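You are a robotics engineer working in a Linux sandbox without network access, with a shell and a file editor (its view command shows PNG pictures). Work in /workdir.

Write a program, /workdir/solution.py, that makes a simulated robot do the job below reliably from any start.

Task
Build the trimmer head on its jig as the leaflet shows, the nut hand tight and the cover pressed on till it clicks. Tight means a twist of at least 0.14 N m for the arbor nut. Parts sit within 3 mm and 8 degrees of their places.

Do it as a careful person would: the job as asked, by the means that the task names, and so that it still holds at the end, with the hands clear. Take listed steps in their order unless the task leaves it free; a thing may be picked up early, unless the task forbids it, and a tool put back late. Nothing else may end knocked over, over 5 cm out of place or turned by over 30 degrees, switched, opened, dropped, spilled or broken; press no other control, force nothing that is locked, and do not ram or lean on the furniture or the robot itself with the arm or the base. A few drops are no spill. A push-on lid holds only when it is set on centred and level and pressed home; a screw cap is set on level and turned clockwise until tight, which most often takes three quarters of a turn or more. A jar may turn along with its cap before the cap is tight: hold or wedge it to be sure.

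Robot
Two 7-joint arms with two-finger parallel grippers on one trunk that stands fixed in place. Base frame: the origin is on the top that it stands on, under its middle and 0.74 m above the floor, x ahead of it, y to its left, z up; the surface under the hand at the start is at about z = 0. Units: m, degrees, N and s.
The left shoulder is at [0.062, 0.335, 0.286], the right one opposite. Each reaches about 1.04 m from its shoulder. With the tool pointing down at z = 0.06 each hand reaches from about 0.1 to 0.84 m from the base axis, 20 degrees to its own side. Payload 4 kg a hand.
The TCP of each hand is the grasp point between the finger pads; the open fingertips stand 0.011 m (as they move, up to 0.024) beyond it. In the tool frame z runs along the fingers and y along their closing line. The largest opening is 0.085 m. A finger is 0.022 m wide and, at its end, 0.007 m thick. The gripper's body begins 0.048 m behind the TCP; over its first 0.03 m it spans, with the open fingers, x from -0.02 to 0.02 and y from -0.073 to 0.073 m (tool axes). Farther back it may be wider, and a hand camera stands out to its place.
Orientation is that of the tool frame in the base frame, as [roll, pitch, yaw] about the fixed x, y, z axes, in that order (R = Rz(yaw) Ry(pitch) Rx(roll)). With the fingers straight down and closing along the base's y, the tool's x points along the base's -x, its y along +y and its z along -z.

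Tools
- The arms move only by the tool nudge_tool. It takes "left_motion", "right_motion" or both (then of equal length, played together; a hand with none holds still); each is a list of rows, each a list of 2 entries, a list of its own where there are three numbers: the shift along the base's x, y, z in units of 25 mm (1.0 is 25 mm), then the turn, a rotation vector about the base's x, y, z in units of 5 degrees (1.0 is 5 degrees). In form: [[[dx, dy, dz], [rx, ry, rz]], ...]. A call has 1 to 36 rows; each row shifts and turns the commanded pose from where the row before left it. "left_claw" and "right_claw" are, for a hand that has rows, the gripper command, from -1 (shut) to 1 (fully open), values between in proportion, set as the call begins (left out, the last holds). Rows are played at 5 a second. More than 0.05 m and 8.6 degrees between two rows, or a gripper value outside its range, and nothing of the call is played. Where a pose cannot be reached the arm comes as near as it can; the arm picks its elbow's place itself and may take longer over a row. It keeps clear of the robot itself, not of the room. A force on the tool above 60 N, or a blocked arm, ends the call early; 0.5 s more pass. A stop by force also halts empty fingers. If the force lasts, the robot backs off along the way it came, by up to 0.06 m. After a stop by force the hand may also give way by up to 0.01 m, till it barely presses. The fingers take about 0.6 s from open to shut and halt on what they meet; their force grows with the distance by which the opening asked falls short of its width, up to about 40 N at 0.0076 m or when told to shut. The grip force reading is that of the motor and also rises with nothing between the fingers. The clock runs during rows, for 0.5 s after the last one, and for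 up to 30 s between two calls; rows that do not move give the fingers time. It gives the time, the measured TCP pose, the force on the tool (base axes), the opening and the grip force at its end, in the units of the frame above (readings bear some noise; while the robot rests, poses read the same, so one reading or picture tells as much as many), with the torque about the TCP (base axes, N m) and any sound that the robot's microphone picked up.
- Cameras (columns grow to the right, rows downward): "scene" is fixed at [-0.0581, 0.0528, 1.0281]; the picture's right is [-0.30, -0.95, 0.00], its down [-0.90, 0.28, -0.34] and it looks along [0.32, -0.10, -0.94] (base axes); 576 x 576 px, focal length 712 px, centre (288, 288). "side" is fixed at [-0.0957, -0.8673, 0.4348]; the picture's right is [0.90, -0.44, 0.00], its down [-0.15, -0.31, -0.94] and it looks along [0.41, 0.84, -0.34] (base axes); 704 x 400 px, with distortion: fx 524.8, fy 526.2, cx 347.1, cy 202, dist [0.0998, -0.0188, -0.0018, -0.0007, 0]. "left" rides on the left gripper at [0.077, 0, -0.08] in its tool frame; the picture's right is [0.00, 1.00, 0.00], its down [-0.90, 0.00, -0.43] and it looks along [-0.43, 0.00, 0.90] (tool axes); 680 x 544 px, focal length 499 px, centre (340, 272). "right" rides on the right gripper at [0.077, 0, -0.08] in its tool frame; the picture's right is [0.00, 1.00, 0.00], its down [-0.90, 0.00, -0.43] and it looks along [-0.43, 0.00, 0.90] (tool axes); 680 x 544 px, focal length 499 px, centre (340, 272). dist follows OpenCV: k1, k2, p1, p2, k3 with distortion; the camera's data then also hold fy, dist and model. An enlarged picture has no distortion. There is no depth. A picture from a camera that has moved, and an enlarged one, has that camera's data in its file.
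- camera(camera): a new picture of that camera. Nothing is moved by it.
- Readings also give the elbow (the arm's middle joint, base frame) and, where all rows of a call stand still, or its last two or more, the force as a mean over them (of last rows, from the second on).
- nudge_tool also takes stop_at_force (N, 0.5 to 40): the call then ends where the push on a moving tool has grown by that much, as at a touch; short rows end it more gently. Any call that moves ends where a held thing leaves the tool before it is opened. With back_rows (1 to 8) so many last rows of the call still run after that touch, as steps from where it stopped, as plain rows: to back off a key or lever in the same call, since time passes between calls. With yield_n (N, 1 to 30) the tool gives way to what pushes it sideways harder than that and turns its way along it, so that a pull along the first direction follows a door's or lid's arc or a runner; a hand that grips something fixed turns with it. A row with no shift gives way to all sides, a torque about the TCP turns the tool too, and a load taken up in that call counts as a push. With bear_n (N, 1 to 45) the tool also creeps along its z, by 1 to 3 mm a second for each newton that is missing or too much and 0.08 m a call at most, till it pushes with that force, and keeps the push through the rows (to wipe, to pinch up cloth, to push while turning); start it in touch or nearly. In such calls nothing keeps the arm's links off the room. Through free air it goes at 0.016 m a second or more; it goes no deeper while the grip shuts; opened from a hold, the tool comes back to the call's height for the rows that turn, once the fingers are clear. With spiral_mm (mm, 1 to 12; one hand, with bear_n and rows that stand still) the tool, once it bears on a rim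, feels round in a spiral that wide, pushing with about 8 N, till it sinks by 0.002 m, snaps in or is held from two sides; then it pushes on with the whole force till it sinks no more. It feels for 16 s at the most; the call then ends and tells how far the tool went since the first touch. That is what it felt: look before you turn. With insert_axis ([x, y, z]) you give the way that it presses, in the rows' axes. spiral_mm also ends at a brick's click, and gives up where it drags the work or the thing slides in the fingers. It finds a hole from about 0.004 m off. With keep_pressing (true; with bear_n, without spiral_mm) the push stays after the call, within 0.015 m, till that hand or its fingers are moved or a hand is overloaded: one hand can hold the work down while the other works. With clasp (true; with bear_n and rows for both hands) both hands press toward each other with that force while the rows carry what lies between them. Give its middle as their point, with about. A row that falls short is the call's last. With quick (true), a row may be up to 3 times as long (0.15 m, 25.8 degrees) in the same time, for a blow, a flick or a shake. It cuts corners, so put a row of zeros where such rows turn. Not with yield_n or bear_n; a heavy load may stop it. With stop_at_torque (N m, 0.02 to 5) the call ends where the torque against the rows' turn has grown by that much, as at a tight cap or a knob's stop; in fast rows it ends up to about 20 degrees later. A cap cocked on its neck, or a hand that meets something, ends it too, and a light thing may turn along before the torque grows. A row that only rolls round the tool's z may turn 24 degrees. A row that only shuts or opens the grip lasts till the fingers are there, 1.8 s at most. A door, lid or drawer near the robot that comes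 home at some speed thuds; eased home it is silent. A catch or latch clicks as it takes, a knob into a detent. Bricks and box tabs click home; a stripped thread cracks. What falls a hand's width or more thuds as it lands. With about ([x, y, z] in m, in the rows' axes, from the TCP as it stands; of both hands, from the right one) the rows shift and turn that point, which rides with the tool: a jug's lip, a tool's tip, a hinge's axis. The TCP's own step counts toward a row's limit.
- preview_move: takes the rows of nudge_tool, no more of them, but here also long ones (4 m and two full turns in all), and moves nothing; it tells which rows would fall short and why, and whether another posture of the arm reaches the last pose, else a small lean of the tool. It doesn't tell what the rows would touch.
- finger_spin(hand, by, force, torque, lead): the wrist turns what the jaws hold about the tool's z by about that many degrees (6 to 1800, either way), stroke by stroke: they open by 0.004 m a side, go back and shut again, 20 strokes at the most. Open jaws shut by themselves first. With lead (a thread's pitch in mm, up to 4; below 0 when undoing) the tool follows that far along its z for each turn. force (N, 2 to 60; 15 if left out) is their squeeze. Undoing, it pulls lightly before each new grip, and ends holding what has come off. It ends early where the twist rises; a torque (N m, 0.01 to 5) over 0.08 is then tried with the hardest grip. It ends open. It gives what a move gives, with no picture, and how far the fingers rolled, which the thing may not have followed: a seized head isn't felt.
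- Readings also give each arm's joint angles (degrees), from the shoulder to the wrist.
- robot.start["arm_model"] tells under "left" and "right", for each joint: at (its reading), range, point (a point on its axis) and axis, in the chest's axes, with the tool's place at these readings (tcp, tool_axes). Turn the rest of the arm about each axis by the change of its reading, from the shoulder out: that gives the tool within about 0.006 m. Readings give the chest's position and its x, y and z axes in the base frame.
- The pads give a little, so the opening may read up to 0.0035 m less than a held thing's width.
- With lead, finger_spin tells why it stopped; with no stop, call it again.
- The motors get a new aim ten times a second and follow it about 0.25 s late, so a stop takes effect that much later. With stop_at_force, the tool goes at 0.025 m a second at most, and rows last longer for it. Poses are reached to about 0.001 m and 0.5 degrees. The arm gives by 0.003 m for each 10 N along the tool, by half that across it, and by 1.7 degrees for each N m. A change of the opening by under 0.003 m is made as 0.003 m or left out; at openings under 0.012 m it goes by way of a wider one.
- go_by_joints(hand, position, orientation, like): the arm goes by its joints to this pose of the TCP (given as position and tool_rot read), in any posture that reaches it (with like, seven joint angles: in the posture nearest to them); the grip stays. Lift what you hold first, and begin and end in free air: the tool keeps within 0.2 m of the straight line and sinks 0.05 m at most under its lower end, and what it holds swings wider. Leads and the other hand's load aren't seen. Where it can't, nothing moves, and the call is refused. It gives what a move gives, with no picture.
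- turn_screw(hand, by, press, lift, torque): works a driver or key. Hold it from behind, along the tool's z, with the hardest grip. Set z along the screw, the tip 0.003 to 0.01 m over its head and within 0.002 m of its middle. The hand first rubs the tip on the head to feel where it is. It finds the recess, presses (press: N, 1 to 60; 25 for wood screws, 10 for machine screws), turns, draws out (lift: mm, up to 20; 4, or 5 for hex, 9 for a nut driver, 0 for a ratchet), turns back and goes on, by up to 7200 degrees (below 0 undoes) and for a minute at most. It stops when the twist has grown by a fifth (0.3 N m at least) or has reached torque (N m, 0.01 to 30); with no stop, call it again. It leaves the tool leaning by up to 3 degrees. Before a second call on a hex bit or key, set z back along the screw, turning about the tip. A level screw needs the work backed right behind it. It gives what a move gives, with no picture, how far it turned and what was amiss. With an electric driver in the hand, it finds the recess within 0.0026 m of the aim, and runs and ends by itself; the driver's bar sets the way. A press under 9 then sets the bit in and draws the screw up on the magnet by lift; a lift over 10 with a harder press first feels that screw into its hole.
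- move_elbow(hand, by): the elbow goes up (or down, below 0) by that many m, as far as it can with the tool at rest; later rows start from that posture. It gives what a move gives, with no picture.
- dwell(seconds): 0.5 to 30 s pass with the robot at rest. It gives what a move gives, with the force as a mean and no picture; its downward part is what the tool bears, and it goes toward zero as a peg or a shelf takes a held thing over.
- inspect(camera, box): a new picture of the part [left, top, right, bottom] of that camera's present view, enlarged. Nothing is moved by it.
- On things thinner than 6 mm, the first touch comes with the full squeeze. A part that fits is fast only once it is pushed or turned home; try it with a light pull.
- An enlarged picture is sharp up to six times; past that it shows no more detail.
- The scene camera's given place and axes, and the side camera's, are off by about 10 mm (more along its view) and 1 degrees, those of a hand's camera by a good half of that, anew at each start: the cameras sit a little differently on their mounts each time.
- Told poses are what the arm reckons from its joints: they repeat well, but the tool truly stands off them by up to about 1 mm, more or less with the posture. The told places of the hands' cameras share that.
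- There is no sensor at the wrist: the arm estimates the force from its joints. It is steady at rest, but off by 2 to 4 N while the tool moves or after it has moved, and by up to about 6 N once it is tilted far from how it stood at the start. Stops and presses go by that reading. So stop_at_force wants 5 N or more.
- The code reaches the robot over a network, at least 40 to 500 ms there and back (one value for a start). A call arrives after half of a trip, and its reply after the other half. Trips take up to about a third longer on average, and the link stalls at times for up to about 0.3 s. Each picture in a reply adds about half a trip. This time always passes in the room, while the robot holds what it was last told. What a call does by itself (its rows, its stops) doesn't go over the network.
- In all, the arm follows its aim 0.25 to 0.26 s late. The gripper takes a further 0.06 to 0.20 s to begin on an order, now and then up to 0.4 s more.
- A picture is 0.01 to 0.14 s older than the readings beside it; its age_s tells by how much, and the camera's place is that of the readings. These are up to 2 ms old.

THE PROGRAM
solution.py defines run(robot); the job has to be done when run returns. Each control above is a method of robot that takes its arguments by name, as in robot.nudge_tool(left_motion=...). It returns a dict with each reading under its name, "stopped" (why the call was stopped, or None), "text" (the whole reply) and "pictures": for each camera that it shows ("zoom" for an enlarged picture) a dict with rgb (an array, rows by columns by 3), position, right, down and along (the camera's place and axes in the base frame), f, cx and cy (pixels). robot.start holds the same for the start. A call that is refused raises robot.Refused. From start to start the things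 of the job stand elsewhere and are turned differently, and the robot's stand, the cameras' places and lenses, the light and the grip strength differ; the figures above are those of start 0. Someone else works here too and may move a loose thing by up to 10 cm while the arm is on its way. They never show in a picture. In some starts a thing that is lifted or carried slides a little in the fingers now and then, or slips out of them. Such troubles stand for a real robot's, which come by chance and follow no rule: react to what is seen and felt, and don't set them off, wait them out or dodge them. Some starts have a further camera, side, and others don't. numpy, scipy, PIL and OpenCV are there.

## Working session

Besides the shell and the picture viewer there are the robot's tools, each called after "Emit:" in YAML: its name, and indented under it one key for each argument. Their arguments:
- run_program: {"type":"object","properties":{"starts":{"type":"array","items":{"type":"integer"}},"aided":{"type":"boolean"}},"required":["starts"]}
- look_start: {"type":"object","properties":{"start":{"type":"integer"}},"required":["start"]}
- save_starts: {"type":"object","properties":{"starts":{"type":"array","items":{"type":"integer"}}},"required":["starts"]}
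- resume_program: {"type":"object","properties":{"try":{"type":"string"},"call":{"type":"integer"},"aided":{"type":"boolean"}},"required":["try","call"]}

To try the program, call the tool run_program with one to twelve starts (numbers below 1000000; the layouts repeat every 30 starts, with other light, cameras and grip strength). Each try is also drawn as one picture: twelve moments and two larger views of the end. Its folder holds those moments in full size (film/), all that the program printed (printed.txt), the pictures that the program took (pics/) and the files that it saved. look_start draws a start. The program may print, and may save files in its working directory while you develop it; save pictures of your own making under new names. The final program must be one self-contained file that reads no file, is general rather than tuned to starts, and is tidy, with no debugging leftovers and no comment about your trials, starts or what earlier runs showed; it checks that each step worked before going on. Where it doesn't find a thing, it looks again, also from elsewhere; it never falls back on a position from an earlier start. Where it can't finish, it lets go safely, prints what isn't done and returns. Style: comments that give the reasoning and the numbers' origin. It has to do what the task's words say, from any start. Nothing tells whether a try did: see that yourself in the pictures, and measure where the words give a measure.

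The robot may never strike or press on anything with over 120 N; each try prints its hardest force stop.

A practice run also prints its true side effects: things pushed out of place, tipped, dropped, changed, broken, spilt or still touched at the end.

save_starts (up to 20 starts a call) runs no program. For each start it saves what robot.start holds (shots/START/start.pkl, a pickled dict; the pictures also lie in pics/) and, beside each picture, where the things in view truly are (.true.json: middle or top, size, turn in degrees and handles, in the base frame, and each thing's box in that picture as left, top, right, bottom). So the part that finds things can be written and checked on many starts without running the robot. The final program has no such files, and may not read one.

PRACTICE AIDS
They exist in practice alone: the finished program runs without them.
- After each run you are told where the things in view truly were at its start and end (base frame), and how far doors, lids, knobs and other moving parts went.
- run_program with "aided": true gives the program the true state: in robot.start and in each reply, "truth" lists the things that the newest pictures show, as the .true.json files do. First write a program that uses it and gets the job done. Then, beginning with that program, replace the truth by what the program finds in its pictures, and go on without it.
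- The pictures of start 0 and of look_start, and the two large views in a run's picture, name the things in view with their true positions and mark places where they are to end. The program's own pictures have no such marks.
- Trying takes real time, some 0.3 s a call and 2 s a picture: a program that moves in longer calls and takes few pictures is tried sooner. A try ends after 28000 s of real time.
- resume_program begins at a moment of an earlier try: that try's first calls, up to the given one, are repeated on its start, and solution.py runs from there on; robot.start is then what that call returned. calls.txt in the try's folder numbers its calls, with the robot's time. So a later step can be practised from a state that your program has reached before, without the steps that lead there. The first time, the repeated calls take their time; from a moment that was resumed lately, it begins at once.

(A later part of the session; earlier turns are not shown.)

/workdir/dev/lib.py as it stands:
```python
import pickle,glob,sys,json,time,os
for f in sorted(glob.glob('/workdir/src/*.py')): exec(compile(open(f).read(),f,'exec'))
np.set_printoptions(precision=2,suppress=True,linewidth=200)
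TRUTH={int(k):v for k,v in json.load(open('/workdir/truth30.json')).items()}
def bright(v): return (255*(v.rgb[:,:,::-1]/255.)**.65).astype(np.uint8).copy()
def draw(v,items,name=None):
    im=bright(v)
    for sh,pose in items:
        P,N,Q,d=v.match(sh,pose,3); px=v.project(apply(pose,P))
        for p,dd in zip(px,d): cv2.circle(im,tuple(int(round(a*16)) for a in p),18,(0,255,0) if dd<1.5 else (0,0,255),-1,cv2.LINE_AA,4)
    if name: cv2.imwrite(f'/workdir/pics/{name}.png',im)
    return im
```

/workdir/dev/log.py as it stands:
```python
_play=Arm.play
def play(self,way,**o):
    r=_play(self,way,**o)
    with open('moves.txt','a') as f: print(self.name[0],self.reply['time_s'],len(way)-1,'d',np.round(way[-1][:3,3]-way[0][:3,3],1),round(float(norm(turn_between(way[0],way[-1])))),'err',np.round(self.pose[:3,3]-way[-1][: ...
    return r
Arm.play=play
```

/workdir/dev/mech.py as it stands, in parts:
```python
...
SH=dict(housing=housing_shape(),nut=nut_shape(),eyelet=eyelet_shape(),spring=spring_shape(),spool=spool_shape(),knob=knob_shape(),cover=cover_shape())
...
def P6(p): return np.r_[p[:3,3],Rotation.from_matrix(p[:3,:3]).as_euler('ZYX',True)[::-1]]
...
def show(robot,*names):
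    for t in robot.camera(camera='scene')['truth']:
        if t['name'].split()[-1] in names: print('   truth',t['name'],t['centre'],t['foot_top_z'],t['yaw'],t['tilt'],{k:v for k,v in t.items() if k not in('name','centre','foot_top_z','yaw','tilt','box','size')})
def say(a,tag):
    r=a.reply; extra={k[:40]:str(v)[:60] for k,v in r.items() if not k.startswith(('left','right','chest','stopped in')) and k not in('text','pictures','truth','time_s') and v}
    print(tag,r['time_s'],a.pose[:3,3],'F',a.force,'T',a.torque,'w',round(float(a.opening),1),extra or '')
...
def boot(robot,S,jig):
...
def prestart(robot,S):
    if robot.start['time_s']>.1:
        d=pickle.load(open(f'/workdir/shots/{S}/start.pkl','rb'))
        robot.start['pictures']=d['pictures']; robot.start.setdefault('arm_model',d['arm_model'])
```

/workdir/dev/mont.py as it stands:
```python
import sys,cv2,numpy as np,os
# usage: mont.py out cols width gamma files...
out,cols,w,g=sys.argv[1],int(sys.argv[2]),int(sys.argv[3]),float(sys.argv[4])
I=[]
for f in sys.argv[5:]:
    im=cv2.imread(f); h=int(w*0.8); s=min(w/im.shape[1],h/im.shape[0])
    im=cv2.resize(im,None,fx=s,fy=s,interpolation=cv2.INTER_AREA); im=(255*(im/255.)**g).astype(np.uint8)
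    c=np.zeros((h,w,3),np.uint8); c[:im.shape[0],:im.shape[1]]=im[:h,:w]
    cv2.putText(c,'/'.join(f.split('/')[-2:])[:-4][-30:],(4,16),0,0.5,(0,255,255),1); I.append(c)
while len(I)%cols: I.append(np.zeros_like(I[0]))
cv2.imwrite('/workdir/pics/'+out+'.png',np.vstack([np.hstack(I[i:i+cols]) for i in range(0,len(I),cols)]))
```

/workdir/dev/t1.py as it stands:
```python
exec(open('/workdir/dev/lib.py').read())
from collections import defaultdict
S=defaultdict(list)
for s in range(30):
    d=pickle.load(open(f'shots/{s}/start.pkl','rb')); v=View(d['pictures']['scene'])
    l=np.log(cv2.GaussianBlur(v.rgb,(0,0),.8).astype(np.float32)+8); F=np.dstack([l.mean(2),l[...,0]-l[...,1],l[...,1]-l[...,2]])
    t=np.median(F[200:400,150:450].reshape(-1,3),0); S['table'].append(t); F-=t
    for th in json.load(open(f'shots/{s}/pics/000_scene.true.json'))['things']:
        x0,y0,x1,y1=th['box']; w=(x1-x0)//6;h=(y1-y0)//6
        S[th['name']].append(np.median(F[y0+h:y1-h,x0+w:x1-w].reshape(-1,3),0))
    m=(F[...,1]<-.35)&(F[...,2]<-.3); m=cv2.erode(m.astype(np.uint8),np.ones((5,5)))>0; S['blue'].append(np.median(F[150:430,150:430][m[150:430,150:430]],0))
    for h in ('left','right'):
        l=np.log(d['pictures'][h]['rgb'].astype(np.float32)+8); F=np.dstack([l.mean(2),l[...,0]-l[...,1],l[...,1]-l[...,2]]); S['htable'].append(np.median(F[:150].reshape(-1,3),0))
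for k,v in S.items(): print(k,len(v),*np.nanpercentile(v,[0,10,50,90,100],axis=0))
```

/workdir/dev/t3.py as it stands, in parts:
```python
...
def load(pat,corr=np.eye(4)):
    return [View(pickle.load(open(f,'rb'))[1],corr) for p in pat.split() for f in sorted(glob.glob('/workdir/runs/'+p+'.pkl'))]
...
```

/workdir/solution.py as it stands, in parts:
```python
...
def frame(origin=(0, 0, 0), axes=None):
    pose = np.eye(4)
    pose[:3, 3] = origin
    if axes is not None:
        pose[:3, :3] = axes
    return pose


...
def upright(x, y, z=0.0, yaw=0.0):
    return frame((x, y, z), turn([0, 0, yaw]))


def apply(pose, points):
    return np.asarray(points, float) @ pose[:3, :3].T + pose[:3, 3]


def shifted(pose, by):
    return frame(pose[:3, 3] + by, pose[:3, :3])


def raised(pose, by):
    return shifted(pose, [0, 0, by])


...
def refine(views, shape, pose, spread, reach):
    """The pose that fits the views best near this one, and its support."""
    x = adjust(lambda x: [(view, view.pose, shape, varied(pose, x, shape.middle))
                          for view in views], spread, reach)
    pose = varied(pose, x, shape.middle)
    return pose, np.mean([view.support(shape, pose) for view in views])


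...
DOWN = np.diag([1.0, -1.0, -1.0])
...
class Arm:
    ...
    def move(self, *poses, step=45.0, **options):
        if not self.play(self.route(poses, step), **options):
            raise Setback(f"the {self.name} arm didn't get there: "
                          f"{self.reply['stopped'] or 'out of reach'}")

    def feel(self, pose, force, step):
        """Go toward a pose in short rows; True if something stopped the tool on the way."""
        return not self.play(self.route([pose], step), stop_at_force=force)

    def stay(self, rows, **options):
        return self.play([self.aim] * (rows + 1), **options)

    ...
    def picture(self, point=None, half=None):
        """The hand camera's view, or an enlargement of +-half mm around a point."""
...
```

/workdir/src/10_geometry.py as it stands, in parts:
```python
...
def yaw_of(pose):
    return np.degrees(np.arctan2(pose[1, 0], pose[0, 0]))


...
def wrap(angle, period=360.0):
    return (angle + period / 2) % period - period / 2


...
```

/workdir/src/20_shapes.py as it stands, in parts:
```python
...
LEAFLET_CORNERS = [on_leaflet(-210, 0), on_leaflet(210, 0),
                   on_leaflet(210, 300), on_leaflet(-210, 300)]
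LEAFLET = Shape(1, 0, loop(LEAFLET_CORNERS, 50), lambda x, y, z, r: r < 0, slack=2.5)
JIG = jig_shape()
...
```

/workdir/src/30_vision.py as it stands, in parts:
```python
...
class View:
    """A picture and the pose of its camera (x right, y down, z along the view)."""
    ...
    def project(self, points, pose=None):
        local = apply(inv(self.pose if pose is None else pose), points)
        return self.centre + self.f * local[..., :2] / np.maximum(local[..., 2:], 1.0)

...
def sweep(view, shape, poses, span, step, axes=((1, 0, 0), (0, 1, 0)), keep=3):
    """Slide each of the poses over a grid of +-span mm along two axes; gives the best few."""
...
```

```bash
cd /workdir && head -n 29 runs/016_start26/printed.txt | cut -c1-150| sed 's/  */ /g'; python3 dev/mont.py m0 4 450 1 runs/016_start26/01*.png runs/016_start26/*{spring,spool,knob,cover}_{base,hover,seated}.png runs/016_start26/*{spool,knob,cover}_near.png
```

```text
[ 0.36 0.08 -0. -0. 0. -0.01] 0.7010309278350515 0.775
feel 376.4 [305.6 98.3 110.5] F [ 0.6 -1.8 0.8] T [0.24 0.08 0.13] w 7.2 {'stopped': 'stopped in row 6 (right hand): the force on the tool changed'}
[-0.62 -0.02 13.97]
 truth line eyelet [0.305, 0.098, 0.073] [0.065, 0.081] 90.0 0 {}
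 truth line eyelet [0.305, 0.002, 0.073] [0.065, 0.081] 90.0 0 {}
shut 388.8 [158.3 94.2 33.5] F [ 0.4 -0.9 -0.3] T [0.12 0.03 0.14] w 34.5 
 hold1 [ -0.32 0.23 33.3 -179.78 -0.52 -20.21]
 base [-0.06 0.19 -0.38 -0. -0. 0.28] 0.72
 err [-0.41 -0.37 34.87 -0.08 0.5 0.11] tool [0. 0. 0.]
feel 400.7 [305.8 50.1 82.5] F [ 0.7 -1.3 0.2] T [0.18 0.22 0.11] w 34.5 {'stopped': 'stopped in row 22 (right hand): the force on the tool change'
[ 0.46 0.06 -0.66]
 truth head spring [0.306, 0.05, 0.061] [0.049, 0.073] 81.0 0 {}
bear 403.1 [305.9 50. 82.3] F [-0.9 -4. 11.7] T [0.09 0.21 0.15] w 34.5 
[ 0.56 -0.04 -0.86]
 truth head spring [0.306, 0.05, 0.061] [0.049, 0.073] 81.0 0 {}
 truth head spring [0.306, 0.05, 0.061] [0.049, 0.073] 81.0 0 {}
 spring seated [305.97 50.15 49.44 0.34 0.24 80.57] 0.86
shut 413.8 [323.7 -88.3 48.7] F [0.9 0. 0.3] T [0.02 0.24 0.12] w 23.7 
 hold1 [ -1.46 0.31 48.36 179.48 -0.38 40.03]
 base [-0.05 -0.02 -0.1 -0. 0. 0.13] 0.74
 err [ 0.2 -0.49 34.96 0.09 -0.35 -0.02] tool [0. 0. 0.]
feel 426.7 [306.3 50.1 102.5] F [ 0.5 -0.6 -0.1] T [0.07 0.12 0.11] w 23.7 {'stopped': 'stopped in row 22 (right hand): the force on the tool change'
[ 0.44 -0.73 -0.72]
 truth wound spool [0.306, 0.049, 0.071] [0.054, 0.089] 21.0 0 {}
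bear 429.1 [306.6 50.7 102.3] F [-1.8 -3.1 10. ] T [0.1 0.03 0.21] w 23.7 
[ 0.74 -0.13 -0.92]
 truth wound spool [0.306, 0.05, 0.071] [0.054, 0.089] 21.0 0 {}
 truth wound spool [0.306, 0.05, 0.071] [0.054, 0.089] 20.0 0 {}
 spool seated [305.96 49.75 54.02 -0.15 0.35 20.67] 0.77
```

View /workdir/pics/m0.png

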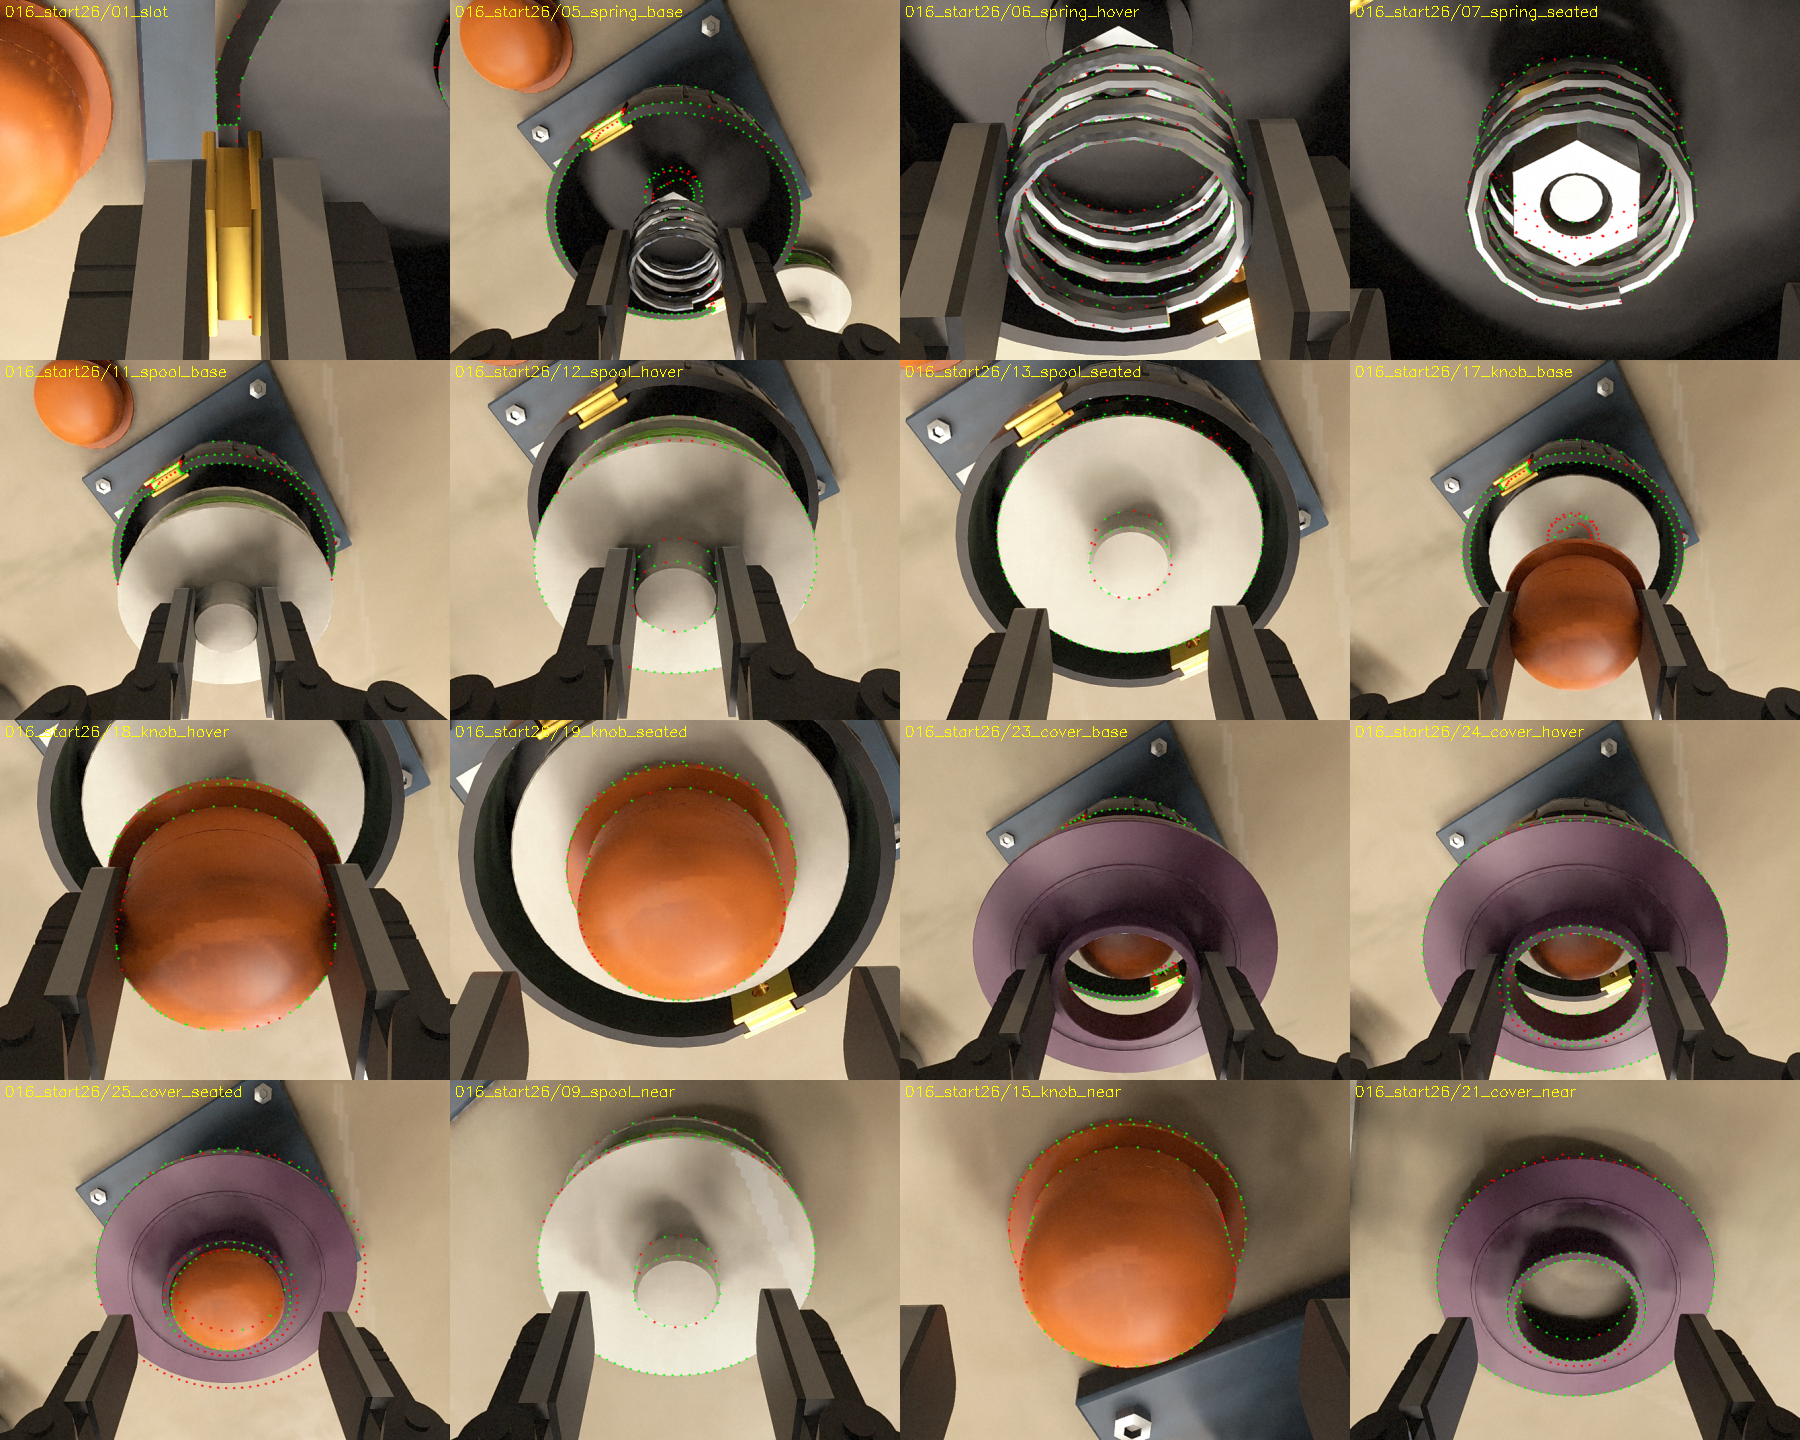

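```bash
cd /workdir && grep -E " (452.4|429.1) s" runs/016_start26/calls.txt; cat > dev/m7.py <<'E'
def run(robot):
    prestart(robot,26)
    L,R,T=boot(robot,26,None)
    a=R
    if robot.start['time_s']>400:
        for f in (18,25,35,45):
            a.stay(6,bear_n=f); say(a,'bear'); show(robot,'knob','spool')
        a.move(raised(a.pose,40)); say(a,'up'); show(robot,'knob','spool')
        return
    J=a.jig; H=J@upright(0.8,0,45); rng=np.random.default_rng(1); E=SH['eyelet']
    hold0=hold=frame([0,0.1,30.9],DOWN)
    def look():
        z=a.picture(apply(a.pose@hold,[0,0,-3]),26); q,s2=refine([z],E,a.pose@hold,[1,1,.05,1,1,2],1); z.screens.append((E,q))
        b,s=refine([z],SH['housing'],H,[1,1,0,0,0,.1],1)
        return P6(inv(b@upright(0,48,20))@q),inv(z.told@inv(a.mount))@q
    seat=H@upright(0,48,20); a.move(raised(seat@inv(hold),40))
    for i in range(14):
        off=np.r_[rng.uniform(-1.6,1.6,2),0]; g=shifted(seat@inv(hold),off)
        a.move(raised(g,19)); e,hold=look(); p0=a.pose
        st=a.feel(raised(a.pose,-9),5,1.5); e2,_=look()
        print(i,e[[0,1,2,5]].round(1),'->',e2[[0,1,2]].round(1),'STOP'*st,end=' ')
        if st:
            t=a.reply['time_s']; a.stay(3,bear_n=8,spiral_mm=3); e3,_=look(); print(e3[:3].round(1),round(a.reply['time_s']-t),a.force.round(),hold[:3,3].round(1),end=''); txt=a.reply['text']
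        print()
        a.move(raised(a.pose,24),step=12)
    print([l for l in txt.split('\n') if not l.startswith(('left','right','chest'))])
E
cat src/*.py dev/mech.py dev/log.py dev/m7.py > solution.py
```

```text
182 429.1 s nudge_tool
203 452.4 s nudge_tool
```

Emit:
resume_program:
  try: "014_start26"
  call: 137

```text
start 26: the program ran to its end; ended at 491 s after 89 calls; force stops 0; side effects: head eyelet is still touched; picture: runs/017_start26/film.png
truly, at the start (base frame, m): head housing middle [0.405, 0.192, 0.018], turned -28.0 degrees; line eyelet middle [0.38, 0.058, 0.008], turned 47.0 degrees; line eyelet middle [0.211, -0.222, 0.008], turned 74.0 degrees; head spring middle [0.158, 0.094, 0.012], turned 90.0 degrees; wound spool middle [0.323, -0.089, 0.018], turned 12.0 degrees; bump knob middle [0.27, 0.149, 0.014], turned 5.0 degrees; arbor nut middle [0.288, 0.24, 0.008], turned -133.0 degrees; head cover middle [0.519, -0.173, 0.01], turned 100.0 degrees; leaflet middle [0.597, 0.127, 0.133], turned -91.0 degrees
truly, at the end (base frame, m): head housing middle [0.305, 0.05, 0.063], turned 90.0 degrees; line eyelet middle [0.305, 0.097, 0.106], turned 90.0 degrees; line eyelet middle [0.305, 0.002, 0.073], turned 90.0 degrees; head spring middle [0.158, 0.094, 0.012], turned 90.0 degrees; wound spool middle [0.323, -0.089, 0.018], turned 12.0 degrees; bump knob middle [0.27, 0.149, 0.014], turned 5.0 degrees; arbor nut middle [0.305, 0.05, 0.061], turned -151.0 degrees; head cover middle [0.519, -0.173, 0.01], turned 100.0 degrees; leaflet middle [0.597, 0.127, 0.133], turned -91.0 degrees
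0 [-1.6  2.2 18.9  0.9] -> [-2.3  2.1 14.5] STOP [-1.4 -0.9 -1.5] 6 [2. 0. 1.] [ 0.4  0.6 30.7]
1 [-1.4  3.  18.5 -0.4] -> [-1.4  2.4 14.6] STOP [-1.5  0.2 -1.5] 7 [ 1. -1.  1.] [-0.4  0.2 30.5]
2 [ 0.2  0.1 19.2  0.3] -> [-0.5 -0.7 10. ]  
3 [ 1.2 -0.  19.1 -0.1] -> [ 1.2  0.2 14.9] STOP [-1.3 -0.6 -1.4] 8 [ 3. -0.  2.] [-0.1  0.2 30.3]
4 [ 0.4 -0.5 19.3  0. ] -> [-0.8 -0.4 12.9] STOP [-0.6 -0.2 -1.3] 9 [-0.  2.  1.] [ 0.   0.2 30.2]
5 [ 1.1  0.7 19.   1.1] -> [ 0.6  0.5 14.6] STOP [-0.4 -0.6 -0.9] 4 [-0. -2.  1.] [ 0.2  0.4 29.8]
6 [-1.2  1.7 19.4 -0.8] -> [-0.9  1.8 15.3] STOP [-0.8 -0.3 -0.9] 6 [ 1. -0.  3.] [ 0.3  0.2 29.6]
7 [-1.2  0.  19.4 -0.1] -> [-0.8  0.3 10.4]  
8 [-1.4 -0.  18.2  0.3] -> [-0.7  0.3  9.9]  
9 [-1.3 -0.  19.6 -0.3] -> [-0.6  0.1 10.6]  
10 [ 0.6  0.1 18.7  0.2] -> [ 0.2  0.2 14.4] STOP [ 0.1 -0.3  0. ] 4 [ 0. -0.  0.] [ 0.9  0.2 28.7]
11 [-0.7  1.8 18.4  0.2] -> [-0.5  2.1 15.7] STOP [ 0.2 -0.2  0. ] 6 [1. 0. 2.] [ 0.8  0.2 28.7]
12 [ 0.7  0.8 19.1  0.2] -> [ 0.8  0.3 14.8] STOP [ 0.6 -0.5  0.3] 3 [ 1. -1.  1.] [ 0.8  0.2 28.6]
13 [-0.1  0.1 18.2  0.2] -> [-0.2 -0.5  9.5]  
['time_s: 484.4', 'the right tool went since the first touch: [-0.0003, -0.0007, -0.015]', 'stopped in row 3 (right hand): it sank and bears again, or is held from two sides; the commanded pose is now the measured one']
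```

Emit:
resume_program:
  try: "016_start26"
  call: 203
  aided: true

```text
start 26: the program ran to its end; ended at 462 s after 10 calls; force stops 0; side effects: head knob is still touched; picture: runs/018_start26/film.png
truly, at the start (base frame, m): head housing middle [0.405, 0.192, 0.018], turned -28.0 degrees; line eyelet middle [0.38, 0.058, 0.008], turned 47.0 degrees; line eyelet middle [0.211, -0.222, 0.008], turned 74.0 degrees; head spring middle [0.158, 0.094, 0.012], turned 90.0 degrees; wound spool middle [0.323, -0.089, 0.018], turned 12.0 degrees; bump knob middle [0.27, 0.149, 0.014], turned 5.0 degrees; arbor nut middle [0.288, 0.24, 0.008], turned -133.0 degrees; head cover middle [0.519, -0.173, 0.01], turned 100.0 degrees; leaflet middle [0.597, 0.127, 0.133], turned -91.0 degrees
truly, at the end (base frame, m): head housing middle [0.305, 0.05, 0.063], turned 90.0 degrees; line eyelet middle [0.306, 0.098, 0.073], turned 90.0 degrees; line eyelet middle [0.305, 0.002, 0.073], turned 90.0 degrees; head spring middle [0.306, 0.049, 0.061], turned 84.0 degrees; wound spool middle [0.306, 0.049, 0.088], turned 20.0 degrees; bump knob middle [0.306, 0.05, 0.108], turned -1.0 degrees; arbor nut middle [0.305, 0.05, 0.061], turned -152.0 degrees; head cover middle [0.519, -0.173, 0.01], turned 100.0 degrees; leaflet middle [0.597, 0.127, 0.133], turned -91.0 degrees
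bear 454.3 [306.5  51.1 104.5] F [-1.6 -3.3 16.8] T [-0.11  0.27  0.11] w 44.1 
   truth wound spool [0.307, 0.051, 0.071] [0.054, 0.089] 21.0 0 {}
   truth bump knob [0.307, 0.051, 0.091] [0.077, 0.104] 0.0 0 {}
bear 456.3 [306.7  51.8 103.1] F [-2.7 -4.2 24. ] T [-0.11  0.14  0.22] w 43.5 
   truth wound spool [0.307, 0.051, 0.071] [0.054, 0.089] 20.0 0 {}
   truth bump knob [0.307, 0.051, 0.09] [0.077, 0.104] 0.0 0 {}
bear 458.3 [307.1  52.1 101.8] F [-3.7 -6.6 33.4] T [-0.05  0.3   0.14] w 43.5 
   truth wound spool [0.307, 0.051, 0.071] [0.053, 0.089] 20.0 0 {}
   truth bump knob [0.307, 0.052, 0.09] [0.077, 0.104] -1.0 0 {}
bear 460.3 [307.2  52.3 101.6] F [-5.8 -9.7 45.7] T [-0.17  0.35  0.14] w 43.5 
   truth wound spool [0.307, 0.051, 0.071] [0.053, 0.089] 20.0 0 {}
   truth bump knob [0.307, 0.052, 0.09] [0.076, 0.104] -1.0 0 {}
up 461.3 [306.1  50.3 119.1] F [ 0.1 -0.6 -1.8] T [0.06 0.07 0.1 ] w 43.5 
   truth wound spool [0.306, 0.049, 0.088] [0.07, 0.107] 20.0 1 {}
   truth bump knob [0.306, 0.05, 0.108] [0.093, 0.122] -1.0 1 {}
```

```bash
cd /workdir && sed -i "s/        x0,y0,x1,y1=th\['box'\]/        if 'box' not in th: continue\n        x0,y0,x1,y1=th['box']/" dev/t1.py && python3 dev/t1.py 2>/dev/null | sed 's/  */ /g'; python3 - <<'E'
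exec(open('/workdir/dev/lib.py').read())
for s in (1,3,8,19,21,26):
    d=pickle.load(open(f'runs/009_start{s}/data.pkl','rb')); cv2.imwrite(f'pics/sc{s}.png',d['scene']['rgb'][:,:,::-1])
E
python3 dev/mont.py m0 3 620 .8 pics/sc{1,3,8,19,21,26}.png
```

```text
table 30 [4.39 0.07 0.21] [4.44 0.1 0.27] [4.53 0.14 0.3 ] [4.77 0.17 0.33] [4.86 0.19 0.37]
head housing 30 [-2.07 -0.17 -0.28] [-1.97 -0.14 -0.26] [-1.79 -0.12 -0.24] [-1.33 -0.09 -0.22] [-1.08 -0.08 -0.22]
line eyelet 60 [-1.3 0. 0.22] [-1.01 0.1 0.25] [-0.71 0.17 0.43] [-0.06 0.23 0.56] [0.42 0.32 0.81]
head spring 30 [-0.97 -0.06 -0.13] [-0.79 -0.05 -0.1 ] [-0.61 -0.02 -0.05] [-0.46 -0.01 -0.04] [-0.39 0. -0.02]
wound spool 29 [ 0.26 -0.11 -0.17] [ 0.31 -0.1 -0.16] [ 0.43 -0.09 -0.14] [ 0.51 -0.09 -0.12] [ 0.55 -0.07 -0.11]
bump knob 30 [-0.59 0.71 0.53] [-0.55 0.73 0.62] [-0.46 0.77 0.68] [-0.38 0.79 0.74] [-0.3 0.81 0.84]
arbor nut 30 [-0.68 -0.16 -0.26] [-0.59 -0.12 -0.2 ] [-0.38 -0.08 -0.14] [ 0.27 -0.05 -0.11] [ 0.75 -0.03 -0.09]
head cover 30 [-0.97 0. -0.57] [-0.89 0.22 -0.56] [-0.78 0.3 -0.55] [-0.61 0.32 -0.47] [-0.38 0.35 -0.24]
leaflet 30 [ 0.02 -0.11 -0.2 ] [ 0.13 -0.1 -0.18] [ 0.24 -0.08 -0.14] [ 0.32 -0.07 -0.11] [ 0.36 -0.05 -0.1 ]
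blue 30 [-0.88 -0.42 -0.46] [-0.82 -0.41 -0.45] [-0.75 -0.4 -0.44] [-0.71 -0.38 -0.43] [-0.68 -0.37 -0.42]
htable 60 [ 4.11 -0.05 0.16] [4.4 0.08 0.23] [4.57 0.14 0.29] [4.8 0.18 0.34] [4.95 0.2 0.37]
```

View /workdir/pics/m0.png

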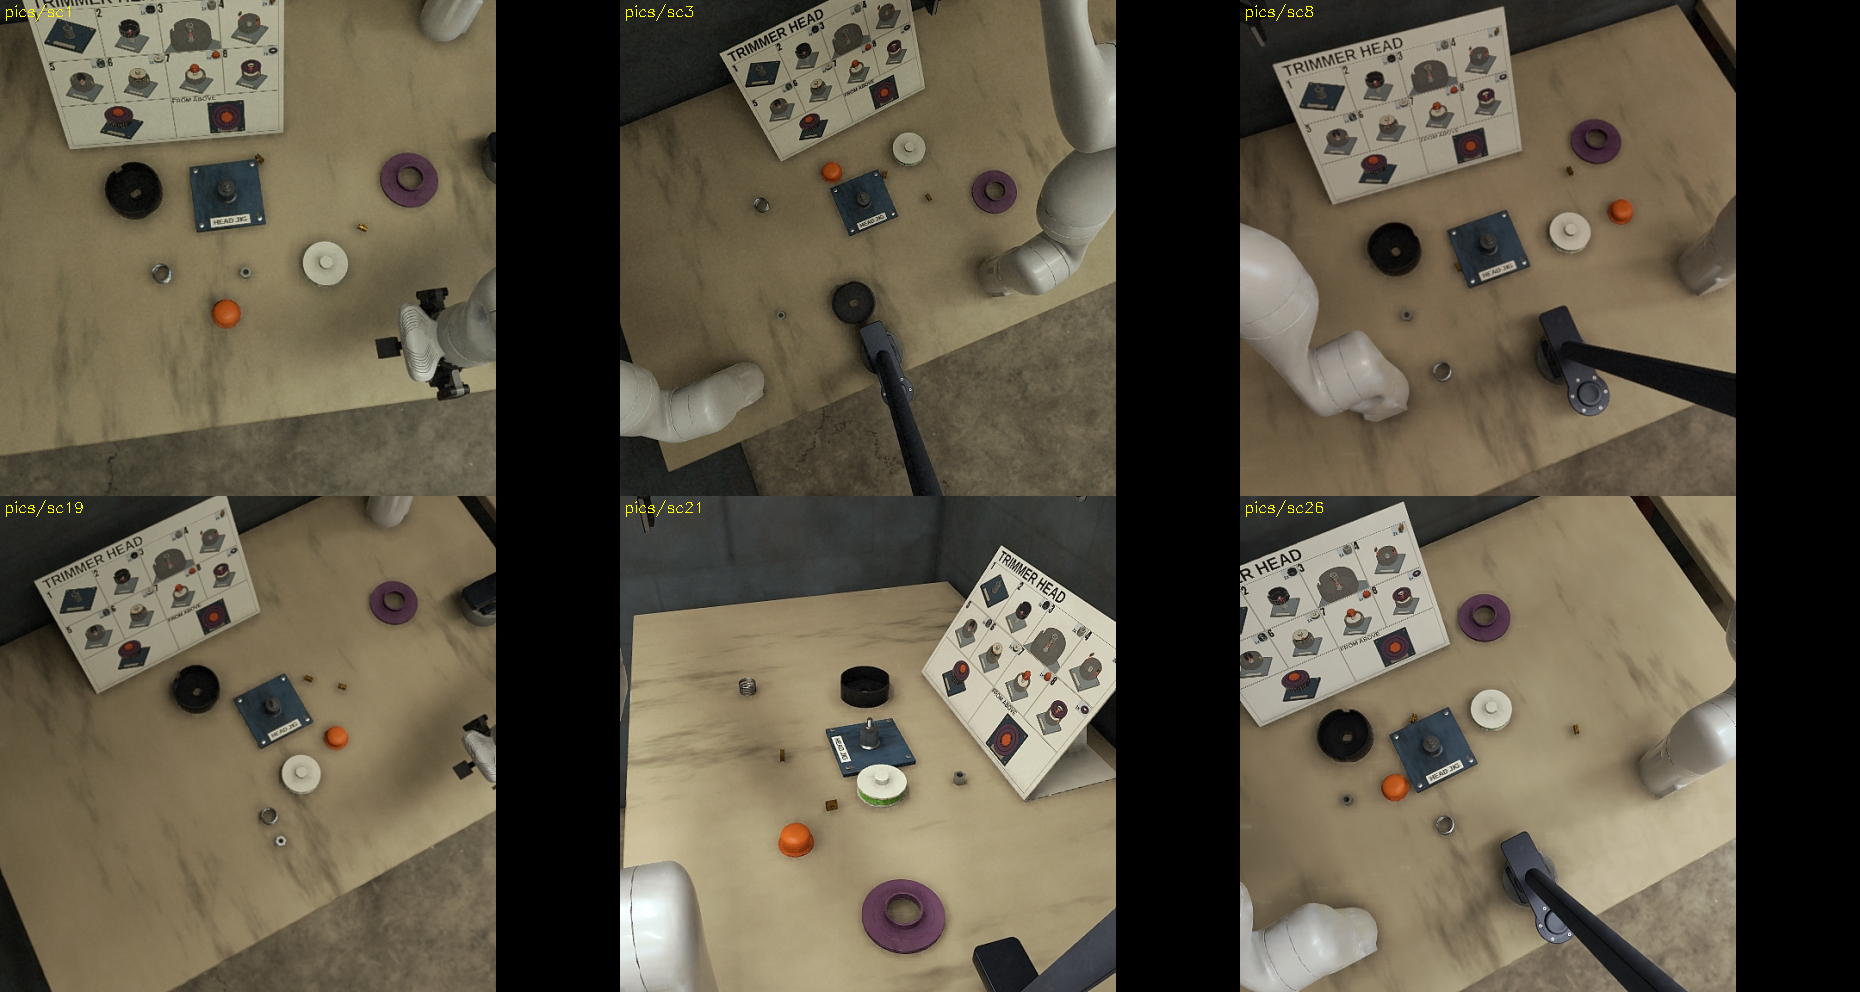

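```bash
cd /workdir && cat > dev/t4.py <<'E'
exec(open('/workdir/dev/lib.py').read())
def tints(view):
    r,g,b=np.log(cv2.GaussianBlur(view.rgb,(0,0),.8).astype(np.float32)+8).transpose(2,0,1)
    t=np.array([(r+g+b)/3,r-g,g-b])
    table=(abs(t[1]-.14)<.12)&(abs(t[2]-.31)<.11)&(t[0]>3.9)
    return t-np.median(t[:,table],axis=1)[:,None,None]
def metal(l,r,y):
    rough=cv2.morphologyEx(l,cv2.MORPH_GRADIENT,np.ones((5,5)))
    return np.clip(rough/.5-.2,0,1)*(r>-.26)*(r<.1)*(y<.08)*(y>-.4)
COL=dict(housing=lambda l,r,y:(l<-.7)&(y<-.1)&(abs(r+.12)<.13),cover=lambda l,r,y:(r>.05)&(y<-.33),knob=lambda l,r,y:(r>.5)&(y>.1),jig=lambda l,r,y:(r<-.3)&(y<-.33),
 spool=lambda l,r,y:(l>.1)&(y<-.06)&(y>-.24),eyelet=lambda l,r,y:np.clip(4*(y-np.maximum(r,.1)),0,1)*(r>-.1)*(r<.5),nut=metal,spring=metal)
RAD=dict(housing=52,cover=55,knob=25,jig=68,spool=41,eyelet=9,nut=11,spring=17); H=dict(housing=18,cover=10,knob=14,jig=10,spool=18,eyelet=8,nut=8,spring=12)
def spots(view,t,n,keep=30):
    xs,ys=np.arange(-150,1100,2.),np.arange(-700,700,2.)
    grid=np.stack([*np.meshgrid(xs,ys),np.full((len(ys),len(xs)),H[n])],-1)
    top=cv2.remap(COL[n](*t).astype(np.float32),view.project(grid).astype(np.float32),None,cv2.INTER_LINEAR)
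    R=RAD[n]/2; k=int(1.5*R+6); d=np.hypot(*np.mgrid[-k:k+1,-k:k+1]); a=d<=R; b=(d>R+3)&(d<=k)
    sc=cv2.filter2D(top,-1,(a/a.sum()-b/b.sum()).astype(np.float32))
    pk=np.flatnonzero((sc>=cv2.dilate(sc,np.ones((k,k))))&(sc>.12)); pk=pk[np.argsort(-sc.flat[pk])][:keep]
    return grid.reshape(-1,3)[pk],sc.flat[pk]
for s in range(30):
    d=pickle.load(open(f'shots/{s}/start.pkl','rb')); v=View(d['pictures']['scene']); t=tints(v); t0=time.time()
    P,S=spots(v,t,'jig'); best=[]
    for p in P[:3]:
        best+=[refine([v],JIG,q,[5,5,0,0,0,4],4) for q in sweep(v,JIG,[upright(*p[:2],0,y) for y in range(0,360,6)],24,2,keep=6)]
    J,sj=max(best,key=lambda b:b[1])
    Lf,sl=max([refine([v],LEAFLET,q,[9,9,0,0,0,3],6) for q in sweep(v,LEAFLET,[J@upright(220,0,0,y) for y in range(-18,19,3)],160,4)],key=lambda b:b[1])
    tl=[x for x in TRUTH[s] if x['name']=='leaflet'][0]
    o=[];off=None
    for n in ('knob','cover','housing','spool','eyelet','nut','spring'):
        P,S=spots(v,t,n); hull=v.project(apply(Lf,LEAFLET_CORNERS)).astype(np.float32)
        ok=[cv2.pointPolygonTest(hull,tuple(map(float,v.project(p))),False)<0 and np.abs(apply(inv(J),p)[:2]).max()>65 for p in P]; P,S=P[ok],S[ok]
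        for x in TRUTH[s]:
            if x['name'].endswith(n):
                c=1000*np.array(x['centre'][:2]); e=norm(P[:,:2]-c-(off if off is not None else 0),axis=1)
                if off is None: off=P[e.argmin(),:2]-c
                o.append(f'{n[:3]}{e.argmin()}:{S[e.argmin()]:.2f}'.replace('0.','.') if len(e) and e.min()<(45 if n=='knob' else 22) else n[:3]+'--')
    e=apply(inv(Lf),1000*np.array(tl['centre'])+[*off,0])
    print(s,(J[:2,3]-off).round(),round(yaw_of(J)),round(sj,2),'L',e[:2].round(),round(wrap(yaw_of(Lf)-tl['yaw']-90)),round(sl,2),*o)
print(time.time()-t0)
E
python3 dev/t4.py | sed 's/  */ /g'
```

```text
0 [ 311. -102.] 4 0.64 L [84. -4.] 0 0.77 kno0:.97 cov0:.83 hou0:.94 spo0:.97 eye0:.69 eye1:.53 nut1:.72 spr1:.63
1 [553. -6.] -89 0.8 L [97. -2.] 0 0.77 kno0:.99 cov0:.80 hou0:.85 spo-- eye1:.47 eye0:.70 nut-- spr1:.67
2 [353. 45.] 0 0.8 L [101. 2.] 0 0.89 kno0:.98 cov0:.81 hou0:.94 spo0:.97 eye0:.69 eye1:.51 nut0:.90 spr0:.74
3 [ 361. -100.] 1 0.84 L [92. -1.] 1 0.87 kno0:.99 cov0:.51 hou0:.88 spo0:.96 eye1:.30 eye0:.39 nut0:.82 spr0:.70
4 [310. -50.] 0 0.73 L [82. 1.] 0 0.86 kno0:.99 cov0:.61 hou0:.94 spo0:.99 eye1:.57 eye0:.60 nut0:.93 spr1:.62
5 [450. -6.] -89 0.87 L [96. 1.] 4 0.77 kno0:.90 cov0:.56 hou0:.87 spo0:.99 eye1:.68 eye0:.78 nut1:.80 spr0:.75
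6 [366. -55.] -2 0.75 L [82. 12.] -1 0.67 kno0:1.00 cov0:.82 hou0:.93 spo0:.99 eye1:.33 eye0:.46 nut2:.74 spr2:.65
7 [360. -1.] 5 0.69 L [87. 2.] 2 0.86 kno0:1.00 cov0:.82 hou0:.89 spo0:.99 eye1:.40 eye0:.68 nut0:.89 spr2:.63
8 [260. 44.] -1 0.75 L [91. 7.] 0 0.96 kno0:1.00 cov0:.82 hou0:.88 spo0:.98 eye1:.38 eye0:.50 nut2:.72 spr0:.68
9 [359. 107.] -5 0.66 L [87. -7.] 1 0.89 kno0:1.00 cov0:.35 hou0:.95 spo0:.95 eye0:.43 eye1:.42 nut0:.94 spr1:.61
10 [548. -7.] -89 0.82 L [ 97. 211.] 2 0.58 kno0:1.00 cov0:.63 hou0:.93 spo0:.98 eye0:.57 eye1:.45 nut2:.83 spr2:.67
11 [306. 96.] 0 0.81 L [99. 8.] 0 0.7 kno0:.99 cov0:.80 hou0:.90 spo0:.99 eye1:.40 eye0:.54 nut1:.74 spr0:.71
12 [312. 98.] -1 0.77 L [90. 4.] -1 0.91 kno0:1.00 cov0:.81 hou0:.84 spo0:1.00 eye1:.59 eye0:.61 nut0:.80 spr2:.53
13 [359. -1.] 1 0.71 L [101. -1.] 1 0.69 kno0:1.00 cov0:.84 hou0:.88 spo0:.98 eye1:.47 eye0:.56 nut0:.91 spr4:.58
14 [303. 48.] 0 0.84 L [98. 1.] 0 0.87 kno0:.98 cov0:.82 hou0:.94 spo0:.99 eye0:.40 eye1:.39 nut1:.80 spr0:.71
15 [ 352. -111.] 0 0.75 L [114. 6.] 1 0.56 kno0:.98 cov0:.76 hou0:.85 spo0:.97 eye1:.66 eye0:.70 nut1:.82 spr0:.78
16 [357. -7.] 0 0.81 L [96. 9.] 0 1.0 kno0:.99 cov0:.83 hou0:.91 spo0:.96 eye0:.75 eye1:.65 nut0:.96 spr1:.77
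17 [362. -54.] 0 0.67 L [88. 8.] -1 0.63 kno0:1.00 cov0:.82 hou0:.92 spo0:.99 eye0:.73 eye1:.44 nut1:.86 spr2:.62
18 [359. 102.] -1 0.66 L [89. 2.] 0 0.76 kno0:.99 cov0:.81 hou0:.89 spo0:.99 eye1:.62 eye0:.72 nut0:.82 spr3:.61
19 [548. -7.] -88 0.7 L [96. -1.] 1 1.0 kno0:.99 cov0:.81 hou0:.90 spo0:.99 eye0:.60 eye1:.60 nut0:.93 spr1:.67
20 [ 358. -100.] -1 0.76 L [93. -1.] 1 0.76 kno0:.99 cov0:.66 hou0:.94 spo0:1.00 eye0:.77 eye1:.74 nut0:.91 spr2:.64
21 [552. -9.] -91 0.7 L [94. 7.] -1 0.89 kno0:.94 cov0:.85 hou0:.81 spo0:.93 eye0:.91 eye1:.44 nut0:.77 spr2:.62
22 [309. -52.] 0 0.79 L [92. 3.] 0 0.96 kno0:1.00 cov0:.81 hou0:.90 spo0:.99 eye0:.57 eye1:.44 nut2:.80 spr1:.68
23 [548. -12.] -91 0.71 L [86. 1.] -1 0.94 kno0:.99 cov0:.62 hou0:.94 spo0:.91 eye1:.28 eye0:.34 nut0:.92 spr2:.63
24 [449. -5.] -90 0.81 L [99. 1.] 0 0.73 kno0:.96 cov0:.73 hou0:.86 spo0:.95 eye0:.57 eye1:.42 nut2:.71 spr0:.67
25 [261. 51.] 3 0.66 L [75. -1.] 0 0.78 kno0:.99 cov0:.83 hou0:.93 spo0:.99 eye0:.75 eye1:.58 nut1:.81 spr1:.66
26 [310. 50.] 0 0.78 L [86. -1.] -1 0.79 kno0:1.00 cov0:.82 hou0:.93 spo0:.98 eye1:.49 eye0:.53 nut1:.80 spr1:.63
27 [358. 50.] 3 0.6 L [87. 2.] 0 0.98 kno0:1.00 cov0:.83 hou0:.93 spo0:.98 eye1:.35 eye0:.41 nut0:.84 spr2:.69
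28 [354. -6.] 0 0.7 L [99. 11.] 0 0.67 kno0:.98 cov0:.80 hou0:.90 spo0:.99 eye0:.72 eye1:.40 nut0:.88 spr1:.70
29 [446. 2.] -89 0.89 L [109. 7.] 0 0.55 kno0:.87 cov0:.76 hou0:.91 spo0:.86 eye1:.53 eye0:.68 nut0:.90 spr2:.63
0.864912748336792
```

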